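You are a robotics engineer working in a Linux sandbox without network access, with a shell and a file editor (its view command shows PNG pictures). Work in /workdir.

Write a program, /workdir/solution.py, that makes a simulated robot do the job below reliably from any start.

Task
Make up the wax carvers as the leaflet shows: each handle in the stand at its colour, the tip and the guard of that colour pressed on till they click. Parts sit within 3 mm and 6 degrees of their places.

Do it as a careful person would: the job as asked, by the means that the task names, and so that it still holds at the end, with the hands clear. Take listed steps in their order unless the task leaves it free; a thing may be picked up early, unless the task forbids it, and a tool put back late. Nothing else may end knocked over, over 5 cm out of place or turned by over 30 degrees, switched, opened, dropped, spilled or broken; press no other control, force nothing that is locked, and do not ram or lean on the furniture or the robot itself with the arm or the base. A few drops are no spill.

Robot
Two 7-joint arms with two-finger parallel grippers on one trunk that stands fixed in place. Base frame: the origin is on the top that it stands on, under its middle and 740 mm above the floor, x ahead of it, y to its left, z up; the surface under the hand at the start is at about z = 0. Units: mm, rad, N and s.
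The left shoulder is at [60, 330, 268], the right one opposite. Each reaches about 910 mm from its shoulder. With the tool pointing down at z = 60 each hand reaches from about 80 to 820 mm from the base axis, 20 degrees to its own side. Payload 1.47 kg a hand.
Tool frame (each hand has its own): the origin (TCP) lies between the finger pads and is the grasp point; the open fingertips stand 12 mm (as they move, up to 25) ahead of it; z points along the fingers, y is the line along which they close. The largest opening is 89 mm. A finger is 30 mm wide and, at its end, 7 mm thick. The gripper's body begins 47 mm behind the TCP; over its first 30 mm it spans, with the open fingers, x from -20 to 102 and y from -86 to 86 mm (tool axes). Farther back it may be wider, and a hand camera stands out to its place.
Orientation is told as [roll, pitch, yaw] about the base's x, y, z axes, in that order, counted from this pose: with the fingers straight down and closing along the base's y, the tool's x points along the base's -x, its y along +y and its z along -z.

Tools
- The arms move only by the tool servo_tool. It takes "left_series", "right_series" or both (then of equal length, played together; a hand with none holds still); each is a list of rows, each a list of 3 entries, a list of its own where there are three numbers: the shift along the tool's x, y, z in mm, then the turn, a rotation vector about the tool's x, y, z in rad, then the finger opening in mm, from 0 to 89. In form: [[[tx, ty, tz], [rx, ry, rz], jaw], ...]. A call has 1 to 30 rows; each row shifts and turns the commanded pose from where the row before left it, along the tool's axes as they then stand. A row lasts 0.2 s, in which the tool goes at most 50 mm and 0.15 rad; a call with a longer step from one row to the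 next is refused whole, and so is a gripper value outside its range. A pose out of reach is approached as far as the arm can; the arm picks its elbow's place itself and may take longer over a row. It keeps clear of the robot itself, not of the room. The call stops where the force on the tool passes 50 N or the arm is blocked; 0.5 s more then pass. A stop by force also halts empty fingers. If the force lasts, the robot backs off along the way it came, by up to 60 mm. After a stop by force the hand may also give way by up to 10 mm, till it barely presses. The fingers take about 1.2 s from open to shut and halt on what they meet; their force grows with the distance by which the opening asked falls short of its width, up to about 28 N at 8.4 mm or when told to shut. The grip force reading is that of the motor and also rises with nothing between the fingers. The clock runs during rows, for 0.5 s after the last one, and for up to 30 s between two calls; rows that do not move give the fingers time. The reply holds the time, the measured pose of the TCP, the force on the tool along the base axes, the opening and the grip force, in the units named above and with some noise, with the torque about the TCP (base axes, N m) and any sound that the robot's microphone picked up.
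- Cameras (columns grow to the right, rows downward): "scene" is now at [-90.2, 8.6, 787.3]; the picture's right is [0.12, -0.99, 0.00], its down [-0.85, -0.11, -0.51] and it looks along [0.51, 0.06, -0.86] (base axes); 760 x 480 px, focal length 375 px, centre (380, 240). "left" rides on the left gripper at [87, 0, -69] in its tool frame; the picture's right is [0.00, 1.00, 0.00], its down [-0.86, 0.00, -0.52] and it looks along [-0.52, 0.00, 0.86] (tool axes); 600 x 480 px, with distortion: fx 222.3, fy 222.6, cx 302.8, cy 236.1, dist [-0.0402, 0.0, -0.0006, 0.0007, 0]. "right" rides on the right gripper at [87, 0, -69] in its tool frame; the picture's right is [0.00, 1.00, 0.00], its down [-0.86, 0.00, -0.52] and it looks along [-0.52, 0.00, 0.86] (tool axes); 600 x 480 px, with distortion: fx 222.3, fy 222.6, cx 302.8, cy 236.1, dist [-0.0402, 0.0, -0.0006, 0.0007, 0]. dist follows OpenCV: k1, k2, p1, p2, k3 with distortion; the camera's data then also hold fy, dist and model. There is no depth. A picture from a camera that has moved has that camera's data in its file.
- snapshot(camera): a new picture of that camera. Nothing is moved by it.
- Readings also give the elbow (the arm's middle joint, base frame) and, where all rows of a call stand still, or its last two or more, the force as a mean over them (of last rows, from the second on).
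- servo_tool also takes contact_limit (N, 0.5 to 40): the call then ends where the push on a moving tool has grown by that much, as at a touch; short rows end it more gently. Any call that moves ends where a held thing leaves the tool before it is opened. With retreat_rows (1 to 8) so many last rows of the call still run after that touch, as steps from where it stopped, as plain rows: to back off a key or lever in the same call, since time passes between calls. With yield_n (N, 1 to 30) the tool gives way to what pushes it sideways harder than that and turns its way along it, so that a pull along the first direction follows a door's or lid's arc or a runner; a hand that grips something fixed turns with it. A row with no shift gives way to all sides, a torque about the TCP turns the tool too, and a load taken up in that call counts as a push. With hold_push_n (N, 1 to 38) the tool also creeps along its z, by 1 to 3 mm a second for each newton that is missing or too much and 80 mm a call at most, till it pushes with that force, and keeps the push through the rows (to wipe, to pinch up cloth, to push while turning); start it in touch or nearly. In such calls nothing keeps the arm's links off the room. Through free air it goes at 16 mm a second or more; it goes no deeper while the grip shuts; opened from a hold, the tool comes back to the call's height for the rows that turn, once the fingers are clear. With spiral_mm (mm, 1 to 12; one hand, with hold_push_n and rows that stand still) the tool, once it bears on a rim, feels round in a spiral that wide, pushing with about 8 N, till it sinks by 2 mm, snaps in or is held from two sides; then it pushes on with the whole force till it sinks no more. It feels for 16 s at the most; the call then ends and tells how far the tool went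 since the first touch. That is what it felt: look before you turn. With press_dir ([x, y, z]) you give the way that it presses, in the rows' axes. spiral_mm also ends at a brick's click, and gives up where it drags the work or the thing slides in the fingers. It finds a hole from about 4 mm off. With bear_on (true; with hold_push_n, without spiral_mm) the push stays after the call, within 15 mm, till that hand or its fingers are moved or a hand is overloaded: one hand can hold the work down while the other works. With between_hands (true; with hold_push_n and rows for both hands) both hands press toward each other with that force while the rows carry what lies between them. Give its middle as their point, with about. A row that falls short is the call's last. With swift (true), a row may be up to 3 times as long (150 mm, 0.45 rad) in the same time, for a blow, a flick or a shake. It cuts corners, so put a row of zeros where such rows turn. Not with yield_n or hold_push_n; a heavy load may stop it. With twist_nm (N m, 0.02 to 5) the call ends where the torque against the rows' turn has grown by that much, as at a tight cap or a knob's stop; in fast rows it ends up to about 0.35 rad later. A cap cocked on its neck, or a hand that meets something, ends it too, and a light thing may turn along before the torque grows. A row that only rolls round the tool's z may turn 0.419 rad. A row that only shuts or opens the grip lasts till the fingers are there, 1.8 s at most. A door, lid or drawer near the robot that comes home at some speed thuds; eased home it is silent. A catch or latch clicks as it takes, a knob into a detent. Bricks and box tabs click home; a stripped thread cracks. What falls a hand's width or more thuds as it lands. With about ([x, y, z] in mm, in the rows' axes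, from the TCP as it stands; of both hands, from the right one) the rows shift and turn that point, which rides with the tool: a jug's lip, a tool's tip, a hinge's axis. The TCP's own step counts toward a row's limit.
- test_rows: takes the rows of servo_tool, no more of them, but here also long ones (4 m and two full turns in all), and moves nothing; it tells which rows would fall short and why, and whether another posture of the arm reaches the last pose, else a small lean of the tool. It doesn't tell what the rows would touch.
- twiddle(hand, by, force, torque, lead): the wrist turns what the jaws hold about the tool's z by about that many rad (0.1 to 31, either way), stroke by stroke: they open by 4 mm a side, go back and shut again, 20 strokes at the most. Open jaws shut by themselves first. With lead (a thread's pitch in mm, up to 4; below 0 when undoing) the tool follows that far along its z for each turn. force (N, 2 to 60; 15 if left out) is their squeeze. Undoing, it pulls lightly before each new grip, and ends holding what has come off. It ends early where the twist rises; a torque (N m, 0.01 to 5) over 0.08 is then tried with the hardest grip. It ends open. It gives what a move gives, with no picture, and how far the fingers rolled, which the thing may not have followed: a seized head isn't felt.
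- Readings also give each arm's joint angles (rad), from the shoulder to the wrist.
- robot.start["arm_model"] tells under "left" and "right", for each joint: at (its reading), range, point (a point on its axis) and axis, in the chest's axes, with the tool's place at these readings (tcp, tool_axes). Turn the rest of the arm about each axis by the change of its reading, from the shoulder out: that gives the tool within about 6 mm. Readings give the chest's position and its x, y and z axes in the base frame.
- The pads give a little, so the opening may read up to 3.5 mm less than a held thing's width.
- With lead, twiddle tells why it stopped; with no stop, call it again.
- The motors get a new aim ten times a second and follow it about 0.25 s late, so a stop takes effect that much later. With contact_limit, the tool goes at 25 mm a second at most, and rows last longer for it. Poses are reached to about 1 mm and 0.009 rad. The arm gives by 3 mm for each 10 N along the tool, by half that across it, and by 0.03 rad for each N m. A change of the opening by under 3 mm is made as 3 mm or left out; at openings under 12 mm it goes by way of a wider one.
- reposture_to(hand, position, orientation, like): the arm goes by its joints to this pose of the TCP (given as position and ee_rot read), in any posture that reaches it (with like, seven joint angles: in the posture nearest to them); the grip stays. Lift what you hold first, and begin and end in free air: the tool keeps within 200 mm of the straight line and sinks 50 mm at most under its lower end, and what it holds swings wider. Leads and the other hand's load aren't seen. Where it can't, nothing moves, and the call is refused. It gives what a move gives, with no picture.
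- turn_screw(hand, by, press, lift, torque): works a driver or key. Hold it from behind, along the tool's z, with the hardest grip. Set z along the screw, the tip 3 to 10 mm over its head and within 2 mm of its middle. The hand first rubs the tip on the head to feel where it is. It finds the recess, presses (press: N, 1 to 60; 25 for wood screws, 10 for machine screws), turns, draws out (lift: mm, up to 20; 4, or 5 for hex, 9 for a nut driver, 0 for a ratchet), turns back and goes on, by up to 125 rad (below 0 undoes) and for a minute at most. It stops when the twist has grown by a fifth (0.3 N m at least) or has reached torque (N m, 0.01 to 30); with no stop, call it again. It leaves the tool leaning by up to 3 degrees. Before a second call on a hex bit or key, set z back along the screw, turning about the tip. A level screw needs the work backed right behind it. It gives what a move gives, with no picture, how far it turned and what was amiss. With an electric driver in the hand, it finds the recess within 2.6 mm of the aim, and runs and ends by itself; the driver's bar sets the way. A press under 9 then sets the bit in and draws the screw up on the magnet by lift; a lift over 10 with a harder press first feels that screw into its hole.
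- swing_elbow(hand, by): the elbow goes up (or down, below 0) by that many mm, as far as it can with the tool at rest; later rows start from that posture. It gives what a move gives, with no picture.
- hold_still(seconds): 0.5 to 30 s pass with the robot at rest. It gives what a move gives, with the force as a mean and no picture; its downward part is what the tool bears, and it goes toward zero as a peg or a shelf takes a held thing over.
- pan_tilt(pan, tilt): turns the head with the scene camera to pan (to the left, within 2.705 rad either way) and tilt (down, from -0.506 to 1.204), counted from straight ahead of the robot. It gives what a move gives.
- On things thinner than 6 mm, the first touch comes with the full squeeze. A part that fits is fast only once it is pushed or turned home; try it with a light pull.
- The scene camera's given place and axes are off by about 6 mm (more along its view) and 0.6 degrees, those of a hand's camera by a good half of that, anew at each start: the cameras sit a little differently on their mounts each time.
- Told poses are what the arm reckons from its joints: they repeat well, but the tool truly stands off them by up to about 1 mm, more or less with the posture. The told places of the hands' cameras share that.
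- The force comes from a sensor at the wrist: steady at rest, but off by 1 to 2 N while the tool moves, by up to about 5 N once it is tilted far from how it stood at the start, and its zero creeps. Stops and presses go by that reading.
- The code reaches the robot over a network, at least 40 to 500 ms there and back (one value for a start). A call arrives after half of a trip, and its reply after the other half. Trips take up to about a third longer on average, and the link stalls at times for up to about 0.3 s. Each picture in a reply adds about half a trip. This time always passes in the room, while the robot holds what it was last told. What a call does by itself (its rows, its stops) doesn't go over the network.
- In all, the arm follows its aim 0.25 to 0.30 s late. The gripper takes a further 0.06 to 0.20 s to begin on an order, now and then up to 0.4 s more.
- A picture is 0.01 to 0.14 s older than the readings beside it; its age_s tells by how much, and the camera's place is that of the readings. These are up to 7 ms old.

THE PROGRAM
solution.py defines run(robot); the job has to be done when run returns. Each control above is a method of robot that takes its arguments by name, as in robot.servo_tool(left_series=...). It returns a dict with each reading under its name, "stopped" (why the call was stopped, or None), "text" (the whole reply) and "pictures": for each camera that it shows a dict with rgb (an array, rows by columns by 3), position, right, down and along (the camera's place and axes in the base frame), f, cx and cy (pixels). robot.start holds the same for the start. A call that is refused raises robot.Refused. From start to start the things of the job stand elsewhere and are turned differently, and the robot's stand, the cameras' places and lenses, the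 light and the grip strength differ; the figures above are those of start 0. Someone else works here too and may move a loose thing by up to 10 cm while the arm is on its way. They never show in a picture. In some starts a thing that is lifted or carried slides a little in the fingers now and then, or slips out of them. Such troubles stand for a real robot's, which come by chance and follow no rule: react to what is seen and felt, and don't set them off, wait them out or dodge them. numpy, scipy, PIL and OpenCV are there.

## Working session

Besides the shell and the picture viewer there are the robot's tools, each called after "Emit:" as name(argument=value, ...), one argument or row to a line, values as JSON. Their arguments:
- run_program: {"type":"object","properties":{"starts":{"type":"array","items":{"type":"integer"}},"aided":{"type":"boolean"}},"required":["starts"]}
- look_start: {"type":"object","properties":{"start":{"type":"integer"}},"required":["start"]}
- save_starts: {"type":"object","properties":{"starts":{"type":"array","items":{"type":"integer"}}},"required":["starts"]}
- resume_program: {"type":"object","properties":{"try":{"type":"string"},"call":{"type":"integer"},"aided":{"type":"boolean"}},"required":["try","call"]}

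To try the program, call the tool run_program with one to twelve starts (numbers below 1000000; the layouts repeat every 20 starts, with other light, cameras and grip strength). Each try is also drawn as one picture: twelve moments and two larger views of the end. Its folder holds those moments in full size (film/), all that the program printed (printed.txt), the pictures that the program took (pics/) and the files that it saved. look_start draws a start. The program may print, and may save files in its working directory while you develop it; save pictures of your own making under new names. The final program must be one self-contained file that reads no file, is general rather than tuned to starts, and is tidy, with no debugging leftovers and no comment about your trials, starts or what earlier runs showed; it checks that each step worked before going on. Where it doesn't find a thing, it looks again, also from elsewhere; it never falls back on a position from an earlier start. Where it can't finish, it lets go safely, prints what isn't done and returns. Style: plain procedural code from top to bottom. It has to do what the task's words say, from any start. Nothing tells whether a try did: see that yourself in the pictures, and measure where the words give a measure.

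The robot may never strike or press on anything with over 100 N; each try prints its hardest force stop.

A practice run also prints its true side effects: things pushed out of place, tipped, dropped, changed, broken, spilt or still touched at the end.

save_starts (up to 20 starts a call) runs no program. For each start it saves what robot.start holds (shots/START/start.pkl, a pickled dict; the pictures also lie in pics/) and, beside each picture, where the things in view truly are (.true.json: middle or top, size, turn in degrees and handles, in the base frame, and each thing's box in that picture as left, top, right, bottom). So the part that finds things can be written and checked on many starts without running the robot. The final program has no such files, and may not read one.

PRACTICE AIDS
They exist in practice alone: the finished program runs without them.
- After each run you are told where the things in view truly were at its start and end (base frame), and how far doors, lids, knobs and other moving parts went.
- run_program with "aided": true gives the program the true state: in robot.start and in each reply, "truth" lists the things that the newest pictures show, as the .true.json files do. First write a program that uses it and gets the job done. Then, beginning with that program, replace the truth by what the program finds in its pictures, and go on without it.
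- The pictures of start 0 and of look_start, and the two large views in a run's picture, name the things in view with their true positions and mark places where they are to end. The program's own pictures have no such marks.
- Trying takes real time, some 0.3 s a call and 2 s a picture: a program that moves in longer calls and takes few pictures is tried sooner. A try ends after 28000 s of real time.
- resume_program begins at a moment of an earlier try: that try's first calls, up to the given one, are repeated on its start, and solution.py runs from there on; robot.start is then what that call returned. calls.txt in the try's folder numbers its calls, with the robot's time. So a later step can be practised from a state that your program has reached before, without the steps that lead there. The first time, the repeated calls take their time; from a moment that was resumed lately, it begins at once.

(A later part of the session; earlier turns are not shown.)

```bash
cd /workdir && sed -n 1,200p runs/017_start7/log.txt | cut -c1-260 | head -150
```

```text
[60] surveyed [294.9  50.   44. ] {'guard board': 0.43, 'tip block': 0.43, 'handle rest': 0.22} [0.49, 0.48, 0.53, 0.57, 0.49, 0.57, 0.59, 0.5, 0.57, 0.52, 0.65, 0.59, 0.58, 0.57, 0.53]
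[60] == the red handle try 1 left
[94]  refresh [231.9 293.8  23. ] [0.9, 0.44, 0.0] 0.54 err [-0.4  1.   0. ] tilt 90.0/90
[109]  picked left pass foot [-43.    0.   14.6] pitch 90.0 w 13.0
[122]  held left foot [-43.    0.   14.6] pitch 90.0 -> foot [-44.1  -0.2  15. ] pitch 89.7 0.47 err [0.3 1.3 0.2] tilt 44.9/45
[130]  handed True [341.2 -28.5 178.8]
[136]  slide right True [-0.5, 0.56] foot [ 0.7  0.  87.3] pitch -0.1 err [-0.1 -0.5 -1.1] tilt 0.2/0
[142]  lowered True foot [-0.1  0.5 13.2] click False
[145]  socket [ 0.3 -0.6  0. ]
[145]  set in True
[145] == the brown handle try 1 right
[151]  refresh [216.4 326.4  23. ] [0.9, 0.43, 0.0] 0.49 err [ 0.2 -0.7  1. ] tilt 90.0/90
[164]  picked right pass foot [-43.    0.   14.7] pitch 90.0 w 12.2
[170]  held right foot [-43.    0.   14.7] pitch 90.0 -> foot [-41.9   0.2  15.8] pitch 91.1 0.46 err [ 0.1  0.8 -0.5] tilt 46.3/45
[178]  handed True [339.5  31.6 177.8]
[182]  slide left True [1.0, 0.55] foot [ 0.8 -0.  85.3] pitch -0.1 err [0.3 1.1 0.3] tilt 0.2/0
[189]  lowered True foot [ 0.   0.2 12.9] click False
[192]  socket [0.2 0.4 0. ]
[192]  set in True
[192] == the yellow handle try 1 left
[200]  refresh [200. 361.  23.] [0.9, 0.43, 0.0] 0.56 err [-0.2  0.9  0. ] tilt 90.0/90
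[212]  picked left pass foot [-34.4   0.   37. ] pitch 70.0 w 13.0
[219]  held left foot [-34.4   0.   37. ] pitch 70.0 -> foot [-34.3  -0.1  37.3] pitch 69.5 0.59 err [-0.1  1.3  0.5] tilt 22.1/23
[219]  socket [0.  0.2 0.1]
[219]  socket [-0.7 -1.8 -0.7]
[227]  handed True [340.2 -18.1 187.4]
[231]  slide right True [0.0, 0.6] foot [34.5  0.  80.3] pitch -25.2 err [-1.4 -0.5 -0.2] tilt 0.1/1
[238]     servo right {'contact_limit': 6} [298.8 -45.9 110.6] F [-0.7 -0.7 -0.5] w 13.0 stopped in row 8 (right hand): contact
[242]     servo right {'hold_push_n': 10, 'spiral_mm': 5} [297.6 -45.9  97.2] F [-0.4 -0.2  0.4] w 13.0 the right tool went since the first touch: [-1.5, -0.4, -13.3] | stopped in row 5 (right hand): it sank and bears again, or is held from two sides
[242]  lowered True foot [-1.1 -0.3  9.8] click False
[244]  socket [ 0.  -0.6  0. ]
[244]  set in True
[244] == the blue handle try 1 left
[253]  refresh [183.6 393.4  23. ] [0.9, 0.44, 0.0] 0.58 err [-1.8  0.6  0. ] tilt 90.0/90
[265]  picked left pass foot [-34.4   0.   37.1] pitch 70.0 w 13.0
[271]  held left foot [-34.4   0.   37.1] pitch 70.0 -> foot [-34.5  -0.3  37.3] pitch 69.7 0.52 err [ 0.3  0.9 -0.2] tilt 22.4/23
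[279]  handed True [340.5 -18.7 187.6]
[286]  slide right True [-0.5, 0.6] foot [34.9 -0.  80.9] pitch -25.3 err [-1.1 -0.1 -0.4] tilt 0.1/0
[292]     servo right {'contact_limit': 6} [298.6   1.9 107.8] F [-0.8 -0.4 -0.6] w 13.0 stopped in row 9 (right hand): contact
[296]     servo right {'hold_push_n': 10, 'spiral_mm': 5} [297.7   1.4  97.2] F [-0.6 -0.4  0.2] w 13.0 the right tool went since the first touch: [-0.9, -0.8, -10.3] | stopped in row 5 (right hand): it sank and bears again, or is held from two sides
[296]  lowered True foot [-0.5 -0.5  9.2] click False
[298]  socket [ 0.  -0.7  0. ]
[298]  set in True
[298] == the purple handle try 1 left
[305]  refresh [167.9 425.6  23. ] [0.9, 0.44, 0.0] 0.54 err [-1.4  0.7  0. ] tilt 90.0/90
[317]  picked left pass foot [-34.4   0.   37.5] pitch 70.0 w 13.0
[323]  held left foot [-34.4   0.   37.5] pitch 70.0 -> foot [-34.4  -0.   37.3] pitch 69.1 0.51 err [-0.1  1.7 -0.1] tilt 21.9/22
[331]  handed True [340.8 -17.7 188.3]
[336]  slide right True [-1.5, 0.61] foot [35.2 -0.  82. ] pitch -25.1 err [-1.6 -0.3 -2.2] tilt 0.2/1
[343]     servo right {'contact_limit': 6} [298.7  98.  112.3] F [-0.2  0.  -0.5] w 13.0 stopped in row 8 (right hand): contact
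[347]     servo right {'hold_push_n': 10, 'spiral_mm': 5} [297.2  98.1  97.6] F [-0.5 -0.2  0.4] w 13.0 the right tool went since the first touch: [-1.5, -0.5, -14.6] | stopped in row 5 (right hand): it sank and bears again, or is held from two sides
[347]  lowered True foot [-0.3 -0.3  8.4] click False
[350]  socket [ 0.8 -0.3  0. ]
[350]  set in True
[350] == the red tip try 1 right
[356]  refresh [ 293.9 -162.9    9. ] [0.0, 0.0, 1.0] 0.58 err [-0.1  0.1  0. ] tilt 0.0/0
[368]  picked right set foot [ 0.   0.  37.8] pitch 0.0 w 10.1
[371]  slide right True [0.0, 0.63] foot [ 0.   0.  37.8] pitch 0.0 err [-0.   0.3 -0.8] tilt 0.2/1
[373]  socket [ 0.2 -0.1  0. ]
[378]     servo right {'contact_limit': 7} [295.1  50.4 138.6] F [-0.6  0.   0.4] w 10.1 stopped in row 16 (right hand): contact
[378]  lowered True foot [  0.3   0.4 100.8] click False
[384]  pressed True [(138.6, 3), (138.6, 5), (138.4, 8), (137.6, 9), (137.5, 10), (137.1, 11), (134.2, 9)]
[387]  set in True
[387] == the brown tip try 1 right
[393]  refresh [ 246.5 -227.3    9. ] [0.0, 0.0, 1.0] 0.6 err [-0.5 -0.3  0. ] tilt 0.0/0
[406]  picked right set foot [ 0.   0.  37.2] pitch 0.0 w 10.1
[409]  slide right True [2.0, 0.61] foot [ 0.   0.  35.2] pitch 0.0 err [0.8 0.3 1.5] tilt 0.2/0
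[412]  socket [0.8 0.1 0. ]
[418]     servo right {'contact_limit': 7} [294.8 146.5 132.9] F [-0.3  0.   1. ] w 10.1 heard: snap | stopped in row 19 (right hand): contact
[418]  lowered True foot [ 0.7  0.6 97.7] click True
[418]  pressed True []
[420]  set in True
[420] == the yellow tip try 1 right
[427]  refresh [ 270.2 -195.2    9. ] [0.0, 0.0, 1.0] 0.49 err [ 0.2 -0.2  0. ] tilt 0.0/0
[438]  picked right set foot [ 0.   0.  37.8] pitch 0.0 w 10.1
[440]  slide right True [2.0, 0.57] foot [ 0.   0.  35.8] pitch 0.0 err [0.4 0.4 1.7] tilt 0.3/0
[442]  socket [-1.1 -0.5  0. ]
[448]     servo right {'contact_limit': 7} [295.1 -46.  133.7] F [-0.8  0.1  0.6] w 10.1 heard: snap | stopped in row 20 (right hand): contact
[448]  lowered True foot [-0.5  0.1 97.9] click True
[448]  pressed True []
[451]  set in True
[451] == the blue tip try 1 left
[460]  refresh [ 222.5 -258.7    9. ] [0.0, 0.0, 1.0] 0.58 err [-0.5  0.3  0. ] tilt 0.0/0
[471]  picked left set foot [ 0.   0.  37.7] pitch 0.0 w 10.1
[475]  slide left True [-0.5, 0.63] foot [ 0.   0.  38.2] pitch 0.0 err [-0.4  0.2 -0.7] tilt 0.1/0
[477]  socket [-0.3 -0.4  0. ]
[482]     servo left {'contact_limit': 7} [295.2   2.5 138.9] F [-0.3 -0.4  0.5] w 10.1 stopped in row 14 (left hand): contact
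[482]  lowered True foot [  0.2  -0.5 100.7] click False
[487]  pressed True [(139.0, 3), (139.0, 5), (138.8, 7), (138.2, 9), (138.1, 10), (137.7, 11), (134.3, 8)]
[491]  set in True
[491] == the purple tip try 1 left
[496]  refresh [ 198.9 -290.9    9. ] [0.0, 0.0, 1.0] 0.59 err [-0.1  0.1  0. ] tilt 0.0/0
[504]   !! pick_up the fingers met something on the way to it
[504]   !! take_on the fingers met something on the way to it
[511] == the purple tip try 2 left
[515]  refresh [ 198.8 -290.9    9. ] [0.0, 0.0, 1.0] 0.57 err [-0.2  0.1  0. ] tilt 0.0/0
[527]  picked left set foot [ 0.   0.  40.3] pitch 0.0 w 10.1
[531]  slide left True [0.0, 0.61] foot [ 0.   0.  40.3] pitch 0.0 err [-0.9  0.4  0.6] tilt 0.3/1
[533]  socket [ 0.2 -0.6  0. ]
[537]     servo left {'contact_limit': 7} [296.1  97.6 147.3] F [-0.3 -0.1  0.3] w 10.1 stopped in row 9 (left hand): contact
[538]  socket [ 0.  -0.6  0. ]
[543]     servo left {'contact_limit': 7} [296.2  97.9 141.6] F [ 0.1 -0.1 -0.3] w 10.1 stopped in row 14 (left hand): contact
[545]  lowered True foot [  1.8  -1.8 100.5] click False
[546]  pressed True [(137.9, 7), (136.9, 8)]
[550]  set in True
[550] == the brown guard try 1 right
[557]  refresh [ 440.8 -115.5    8. ] [0.79, -0.61, 0.0] 0.62 err [-0.4  0.2  0. ] tilt 90.0/90
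[569]  picked right pass foot [-12.   0.  18.] pitch 90.0 w 15.8
[569]    REFUSED reposture_to right [0.55, -0.04, -0.06, 2.52, 1.29, 0.7, -2.13] from [0.51, 0.11, -0.02, 2.33, 0.0, 0.71, 1.15] it found no way there; nothing moved
[569]    REFUSED reposture_to right [0.55, -0.04, -0.06, 2.52, 1.29, 0.7, -2.13] from [0.51, 0.11, -0.02, 2.33, 0.0, 0.71, 1.15] it found no way there; nothing moved
[577]  held right foot [-12.   0.  18.] pitch 90.0 -> foot [-11.6   0.1  17.5] pitch 90.7 0.56 err [-0.2 -0.7 -0.1] tilt 45.7/45
[586]  handed True [400.6   8.6 158.2]
[590]  slide left True [1.0, 0.62] foot [-0.4  0.  55.7] pitch -0.3 err [-0.1  0.8  0.1] tilt 0.1/0
[599]  lowered True foot [ 0.1 -0.4 96. ] click False
[603]  pressed True [(150.3, 1), (150.2, 4), (150.2, 6), (150.0, 7), (148.9, 8)]
[606]  set in True
[606] == the red guard try 1 left
[615]  refresh [ 476.8 -160.9    8. ] [-0.96, -0.27, 0.0] 0.68 err [-0.6  1.6  0. ] tilt 90.0/90
[628]  picked left pass foot [-12.    0.   18.7] pitch 90.0 w 15.1
[635]  held left foot [-12.    0.   18.7] pitch 90.0 -> foot [-11.8  -0.5  18.3] pitch 89.5 0.6 err [-0.7  0.8 -0.4] tilt 44.4/44
[643]  handed True [400.2  -7.3 159.2]
[651]  slide right True [1.0, 0.62] foot [-0.2  0.  55.1] pitch 0.2 err [ 0.4 -0.3  0. ] tilt 0.1/0
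[659]  lowered True foot [ 0.6 -0.1 96.8] click False
[664]  pressed True [(149.9, 0), (149.7, 2), (149.6, 4), (149.6, 6), (149.5, 9), (148.4, 9)]
[667]  set in True
[667] == the yellow guard try 1 left
[674]  refresh [445.3 -31.9   8. ] [0.57, -0.82, 0.0] 0.65 err [0.2 0.2 0. ] tilt 90.0/90
[686]  picked left pass foot [-12.    0.   19.1] pitch 90.0 w 15.8
[694]  held left foot [-12.    0.   19.1] pitch 90.0 -> foot [-12.   -0.3  17.8] pitch 90.7 0.57 err [-0.6  1.1  0.3] tilt 45.7/45
[702]  handed True [399.9  -7.  158.9]
[709]  slide right True [2.0, 0.58] foot [-0.3  0.  54.1] pitch -0.3 err [ 0.1 -0.1  1.3] tilt 0.1/0
[718]  lowered True foot [ 0.5 -0.2 95.8] click False
[721]  pressed True [(149.8, 4), (149.5, 8), (149.4, 10), (148.4, 10)]
[724]  set in True
[724] == the blue guard try 1 right
[734]  refresh [ 435.9 -352.8    8. ] [0.21, 0.98, 0.0] 0.63 err [-0.5  0.1  0. ] tilt 90.0/90
[746]   !! pick_up the fingers didn't get hold of it
[746]   !! take_on the fingers didn't get hold of it
[750] == the purple guard try 1 right
[754]  refresh [ 386.7 -234.8   12. ] [0.0, 0.0, 1.0] 0.49 err [-0.3  0.2 -0.5] tilt 0.0/0
[765]  picked right set foot [ 0.   0.  56.5] pitch 0.0 w 15.5
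[767]  slide right True [-0.5, 0.58] foot [ 0.  0. 57.] pitch 0.0 err [-0.   0.6 -0.6] tilt 0.3/0
[776]  lowered True foot [-0.3  0.4 95. ] click False
[780]  pressed True [(150.9, 2), (150.8, 4), (150.8, 6), (150.7, 7), (150.5, 8), (149.6, 9)]
[784]  set in True
[784] == the blue guard try 2 right
[789]  refresh [ 356.5 -402.2    8. ] [0.46, 0.89, 0.0] 0.64 err [-0.1 -0.2  0. ] tilt 90.0/90
[802]  picked right pass foot [-12.    0.   18.6] pitch 90.0 w 15.1
[808]  held right foot [-12.    0.   18.6] pitch 90.0 -> foot [-12.7   0.1  18.2] pitch 90.9 0.57 err [-0.1 -0.3 -0.3] tilt 45.9/45
[816]  handed True [399.8   7.2 157.3]
```

```bash
cd /workdir && cat src/50_room.py | head -130; ls runs/017_start7; head -30 runs/017_start7/calls.txt | cut -c1-200
```

```text
# ---------------------------------------------------------------- the room and the stand

def find_room(view):
    """Finds the stand, roughly, and the room round it in a picture of the head camera. Returns whether it did."""
    grid = level_grid((300, 0), (280, 450), STAND_TOP, 3)
    wood = sample(view, share(view, "wood") - share(view, "table"), grid)
    score, middle, angle = best_match(wood, grid, np.radians(np.arange(50, 131, 4)), 150, slab_pattern(250, 72, 12))
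    world["stand"] = {"middle": middle, "angle": angle}
    world["solids"]["stand"] = block(middle, angle, 290, 90, STAND_TOP)
    return score > 0.9 and find_walls(view)


def find_walls(view):
    """Finds the walls at the table's edges and the leaflet that stands behind the stand. Returns whether it saw the table."""
    grid = level_grid((380, 0), (520, 1000), 0, 4)
    table = sample(view, share(view, "table"), grid)
    labels, _ = ndimage.label(ndimage.binary_opening(table > 0.5, iterations=2))
    top = grid[np.isin(labels, np.flatnonzero(np.bincount(labels.ravel()) > 1500)[1:])]
    if len(top) == 0:
        return False
    back, left = np.percentile(top[:, :2], 99.8, axis=0)
    world["solids"].update({"back wall": np.array([[-1, 0, 0, 10 - back]]), "left wall": np.array([[0, -1, 0, 10 - left]])})

    def foot_pattern(along, aside):
        near = (np.abs(along) < LEAFLET_WIDTH / 2 + 40) & (np.abs(aside) < 24)
        return near * np.where((np.abs(along) < LEAFLET_WIDTH / 2) & (aside < 0), 1.0, -1.0)
    middle = world["stand"]["middle"]
    behind = (grid[..., 0] > middle[0] + 60) & (grid[..., 0] < back - 80) & (np.abs(grid[..., 1] - middle[1]) < 300)
    score, foot, angle = best_match(-table, grid, np.radians(np.arange(66, 115, 2)), 260, foot_pattern, behind - 1.0)
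    if score > 0.4:
        row, away = heading(angle), heading(angle - np.pi / 2)
        face = Z * np.sin(LEAFLET_LEAN) - away * np.cos(LEAFLET_LEAN)
        world["solids"]["leaflet"] = np.array([[*face, face @ foot + 6], [*row, row @ foot + LEAFLET_WIDTH / 2 + 8],
                                               [*-row, LEAFLET_WIDTH / 2 + 8 - row @ foot], [*Z, LEAFLET_HEIGHT], [*away, away @ foot + 200]])
    return True


def stand_holes(middle, angle):
    return np.array([middle[0], middle[1], STAND_TOP]) + np.outer(np.arange(-2, 3) * HOLE_PITCH, heading(angle))


def spots(view, grid, span):
    """How much the colour on a level grid differs from that all round."""
    rgb = np.clip(sample(view, view["rgb"], grid), 0, 254).astype(np.uint8)
    return np.abs(np.log((rgb + 8.0) / (cv2.medianBlur(rgb, span) + 8.0))).sum(2)


def hole_pixels(view):
    """The pixels of the middles of the stand's five holes, or None."""
    def pattern(along, aside):
        beside = np.abs(along) - np.clip(np.round(np.abs(along) / HOLE_PITCH), 0, 2) * HOLE_PITCH
        edge = np.minimum(np.hypot(beside, aside), np.hypot(beside, aside - DOT_OFFSET)) - 6.5
        return np.clip(-edge, -1, 1) * (edge < 4)
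    stand = world["stand"]
    matches = []
    for level in STAND_TOP + np.array([0, -7, 7, -14, 14]):
        grid = level_grid(stand["middle"], (90, 170), level, 1.5)
        near = np.linalg.norm(grid - stand["middle"], axis=-1) < 50
        matches.append(best_match(np.minimum(spots(view, grid, 19), 1), grid, stand["angle"] + np.radians(np.arange(-4.5, 4.6, 1.5)),
                                  (40, 110), pattern, near - 1.0))
    score, middle, angle = max(matches, key=lambda match: match[0])
    holes = stand_holes(middle, angle) + (middle[2] - STAND_TOP) * Z
    if score < 0.25 or not in_picture(view, holes, 14).all():
        return None
    for hole in holes:
        for _ in range(3):
            patch = level_grid(hole, 11, hole[2], 0.25)
            rgb, radius = sample(view, view["rgb"], patch), np.linalg.norm(patch - hole, axis=-1)
            differs = np.linalg.norm(rgb - np.median(rgb[(radius > 9) & (radius < 11)], axis=0), axis=-1)
            labels, count = ndimage.label((differs > 0.5 * np.percentile(differs[radius < 6], 80)) & (radius < 9.5))
            if count:
                hole[:] = patch[ndimage.binary_fill_holes(labels == 1 + np.argmax(np.bincount(labels.ravel())[1:]))].mean(0)
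    return project(view, holes)


def fit_mount(views, stand_known=False):
    """Works out how a camera sits on its mount, and where it sees the stand, from its views of the holes. None if they disagree."""
    seen = [(view, pixels) for view, pixels in ((view, hole_pixels(view)) for view in views) if pixels is not None]
    stand = world["stand"]
    rough = np.r_[stand["middle"][:2], stand["angle"]]

    def misses(guess):
        holes = stand_holes(guess[:2], guess[2])
        return np.r_[np.ravel([project(remounted(view, guess[3:]), holes) - pixels for view, pixels in seen]),
                     guess[3:] * 0.3 / [4, 4, 8, 0.008, 0.008, 0.008], (guess[:3] - rough) * [1, 1, 100] * (10 if stand_known else 0.001)]
    if len(seen) < (1 if stand_known else 3):
        return None
    fit = least_squares(misses, np.r_[rough, np.zeros(6)], loss="soft_l1", f_scale=0.4, x_scale=[1, 1, 0.01, 1, 1, 1, 0.005, 0.005, 0.005])
    return fit.x if np.percentile(np.abs(fit.fun[:-9]), 75) < 0.8 else None


def calibrate(hand):
    """Looks at the stand from several sides to learn the hand camera's true place and the stand's. Returns the views."""
    views = []
    for distance, swing in ((200, 0), (180, 1.3), (180, -1.3), (330, 0), (230, 0.7), (230, -0.7), (260, 1.8), (260, -1.8)):
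        view = look_at(hand, world["stand"]["middle"], distance, swing)
        views += [view] if view else []
        fit = fit_mount(views) if len(views) >= 4 else None
        if fit is not None:
            world["mounts"][hand], arms[hand]["holes"] = fit[3:], stand_holes(fit[:2], fit[2])
            world["stand"].update(middle=arms[hand]["holes"][2], angle=fit[2])
            world["solids"]["stand"] = block(fit[:2], fit[2], 254, 64, STAND_TOP)
            return [remounted(view, fit[3:]) for view in views]
    raise RuntimeError(f"the {hand} camera doesn't find the stand's holes")


def read_dots(views):
    """Which hole goes with which colour, from the dots in front of the holes."""
    stand = world["stand"]
    dots = stand_holes(stand["middle"], stand["angle"]) + DOT_OFFSET * heading(stand["angle"] + np.pi / 2)
    patches = np.array([level_grid(dot, 2.5, STAND_TOP, 1.25).reshape(-1, 3) for dot in dots])
    hues = np.hstack([cv2.cvtColor((sample(view, view["rgb"], patches) / 255) ** 2.2, cv2.COLOR_RGB2HSV)[..., 0] for view in views])
    off = np.array([np.median(np.abs((hues - LOOKS[colour][0] + 180) % 360 - 180), axis=1) / LOOKS[colour][1] for colour in COLOURS])
    order = linear_sum_assignment(off)[1]
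    if off[np.arange(5), order].max() > 2:
        raise RuntimeError("the stand's colour dots can't be read")
    world["hole"] = dict(zip(COLOURS, order))
calls.txt
data.pkl
film
film.png
log.txt
pics
printed.txt
solution.py
1 3.8 s reposture_to
2 7.4 s reposture_to
3 7.5 s snapshot
4 9.5 s reposture_to
5 9.6 s snapshot
6 11.9 s reposture_to
7 12.0 s snapshot
8 16.0 s reposture_to
9 16.1 s snapshot
10 18.5 s reposture_to
11 18.6 s snapshot
12 20.8 s reposture_to
13 20.9 s snapshot
14 22.6 s reposture_to
15 22.6 s snapshot
16 24.8 s reposture_to
17 27.1 s reposture_to
18 27.2 s snapshot
19 29.6 s reposture_to
20 29.7 s snapshot
21 33.6 s reposture_to
22 33.8 s snapshot
23 36.2 s reposture_to
24 36.3 s snapshot
25 38.8 s reposture_to
26 38.9 s snapshot
27 40.7 s reposture_to
28 40.8 s snapshot
29 46.7 s reposture_to
30 46.8 s snapshot
```

```bash
cd /workdir && for s in 0 2 5 7 11 14; do echo "--- $s"; grep -E "==.*(tip|guard)|pressed|tip again" runs/017_start$s/log.txt | cut -c1-210 | grep -v "^\[.*== " | head -16; done
```

```text
--- 0
[384]  pressed True [(137.4, 3), (137.4, 5), (137.4, 7), (135.5, 6), (134.1, 6)]
[852]  pressed True [(136.1, 2), (136.1, 3), (135.6, 6), (134.5, 6)]
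[885]  pressed True []
[918]  pressed True []
[1124]  pressed True [(151.1, 3), (151.1, 4), (151.1, 5), (150.0, 7)]
[1182]  pressed True [(150.6, 2), (150.5, 4), (149.5, 4)]
[1242]  pressed True [(149.1, 2), (149.1, 4), (149.0, 6), (148.9, 8), (148.1, 11)]
[1300]  pressed True [(150.2, 3), (149.8, 4), (149.7, 7), (150.0, 10), (149.0, 10)]
--- 2
[388]  pressed True [(137.4, 4), (137.4, 5), (137.3, 7), (135.4, 6), (134.1, 6)]
[426]  pressed True [(137.3, 3), (137.3, 5), (137.2, 7), (137.0, 8), (136.2, 10), (136.2, 10), (133.4, 8)]
[462]  pressed True [(136.6, 4), (136.6, 6), (136.6, 8), (135.2, 8), (134.1, 8)]
[499]  pressed True [(137.0, 4), (137.0, 6), (136.8, 7), (135.3, 6), (133.4, 7)]
[616]  pressed True [(133.2, 5), (133.2, 8), (133.2, 10), (132.8, 11), (132.5, 13), (132.3, 15), (128.9, 10)]
[675]  pressed True [(149.4, 2), (149.4, 4), (149.3, 6), (148.3, 7)]
[730]  pressed True [(149.1, 1), (149.1, 2), (148.9, 4), (148.7, 8), (148.1, 8)]
[798]  pressed True [(149.9, 0), (149.4, 2), (149.2, 4), (149.1, 6), (149.0, 7), (148.9, 9), (147.9, 10)]
[859]  pressed True [(150.1, 3), (150.2, 5), (149.3, 6)]
[956]  pressed True [(149.4, 0), (148.3, 0), (148.1, 2), (148.0, 4), (146.9, 7)]
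--- 5
[483]  pressed True []
[537]  pressed True [(137.1, 8)]
[1307]  pressed True [(141.7, 4), (141.8, 6), (141.3, 8), (141.2, 10), (139.4, 8), (138.2, 8)]
[1449]  pressed True []
[1519]  pressed True [(150.4, 4), (150.3, 5), (149.3, 9)]
[1589]  pressed True [(151.6, 2), (151.5, 4), (151.2, 6), (150.3, 7)]
[1660]  pressed True [(149.3, 1), (149.2, 4), (149.1, 6), (149.0, 8), (148.9, 10), (148.2, 10)]
[1728]  pressed False [(147.4, 0), (146.4, 0), (145.3, 0), (143.0, 0), (142.1, 0)]
--- 7
[384]  pressed True [(138.6, 3), (138.6, 5), (138.4, 8), (137.6, 9), (137.5, 10), (137.1, 11), (134.2, 9)]
[418]  pressed True []
[448]  pressed True []
[487]  pressed True [(139.0, 3), (139.0, 5), (138.8, 7), (138.2, 9), (138.1, 10), (137.7, 11), (134.3, 8)]
[546]  pressed True [(137.9, 7), (136.9, 8)]
[603]  pressed True [(150.3, 1), (150.2, 4), (150.2, 6), (150.0, 7), (148.9, 8)]
[664]  pressed True [(149.9, 0), (149.7, 2), (149.6, 4), (149.6, 6), (149.5, 9), (148.4, 9)]
[721]  pressed True [(149.8, 4), (149.5, 8), (149.4, 10), (148.4, 10)]
[780]  pressed True [(150.9, 2), (150.8, 4), (150.8, 6), (150.7, 7), (150.5, 8), (149.6, 9)]
[834]  pressed True [(149.7, 2), (149.7, 4), (149.8, 6), (149.8, 7), (149.6, 9), (148.5, 10)]
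--- 11
[444]  pressed True []
[494]  pressed True [(137.9, 4), (137.4, 5), (136.5, 6), (135.4, 6)]
[541]  pressed True [(134.1, 8)]
[580]  pressed True []
[623]  pressed True [(138.4, 4), (138.3, 6), (138.2, 8), (136.3, 6), (134.7, 7)]
[686]  pressed True [(150.6, 1), (150.5, 3), (150.7, 4), (150.6, 8), (150.3, 10), (149.5, 10)]
[755]  pressed True [(150.9, 2), (150.8, 6), (150.9, 8), (149.9, 8)]
[827]  pressed True [(150.5, 0), (150.1, 2), (150.0, 4), (150.0, 6), (149.9, 8), (148.9, 9)]
[888]  pressed True [(150.2, 2), (150.2, 4), (149.1, 6)]
[980]  pressed True [(152.0, 0), (150.6, 0), (150.5, 2), (150.4, 4), (150.3, 6), (150.5, 8), (150.4, 12), (149.5, 14)]
--- 14
[452]  pressed True [(137.8, 11), (134.8, 8)]
[594]  pressed False [(137.5, 4), (137.6, 7), (137.6, 8), (137.4, 10), (136.6, 12), (136.6, 14), (136.6, 17), (136.3, 18), (135.1, 18), (133.7, 19)]
[612]  pressed True [(140.1, 4), (140.2, 7), (140.2, 8), (140.2, 10), (139.9, 11), (139.7, 13), (139.4, 16), (139.3, 18), (134.5, 13)]
[612]  tip again True True
[662]  pressed True [(136.4, 10), (134.3, 8)]
[707]  pressed True []
[1033]  pressed False [(117.7, 3), (117.6, 5), (117.6, 10), (117.5, 11), (117.5, 14), (117.4, 15), (117.5, 17), (117.4, 19), (117.3, 21), (117.3, 22), (117.2, 26)]
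[1034]  tip again False False
[1162]  pressed False [(120.6, 2), (120.4, 4), (120.5, 8), (120.3, 9), (120.1, 11), (120.0, 11), (119.6, 14), (119.4, 14), (119.2, 16)]
[1180]  pressed False [(119.1, 2), (119.0, 6), (118.8, 7), (118.7, 9), (118.7, 10), (118.6, 12), (118.5, 14), (117.8, 15), (117.0, 16), (116.5, 17)]
[1196]  pressed False [(109.5, 5), (109.4, 7), (109.4, 9), (109.3, 11), (109.3, 12), (109.0, 16), (109.0, 18), (108.9, 20), (108.8, 21), (108.8, 23), (108.8, 25)]
[1196]  tip again True False
[1276]  pressed True [(149.9, 2), (149.8, 5), (149.7, 6), (149.0, 7)]
[1340]  pressed True [(150.8, 3), (150.8, 4), (150.7, 5), (150.8, 7), (150.1, 8)]
[1473]  pressed True [(150.1, 2), (150.0, 4), (150.0, 6), (149.9, 7), (149.8, 9), (149.0, 10)]
[1539]  pressed True [(151.2, 0), (151.1, 3), (150.9, 5), (150.1, 7)]
```

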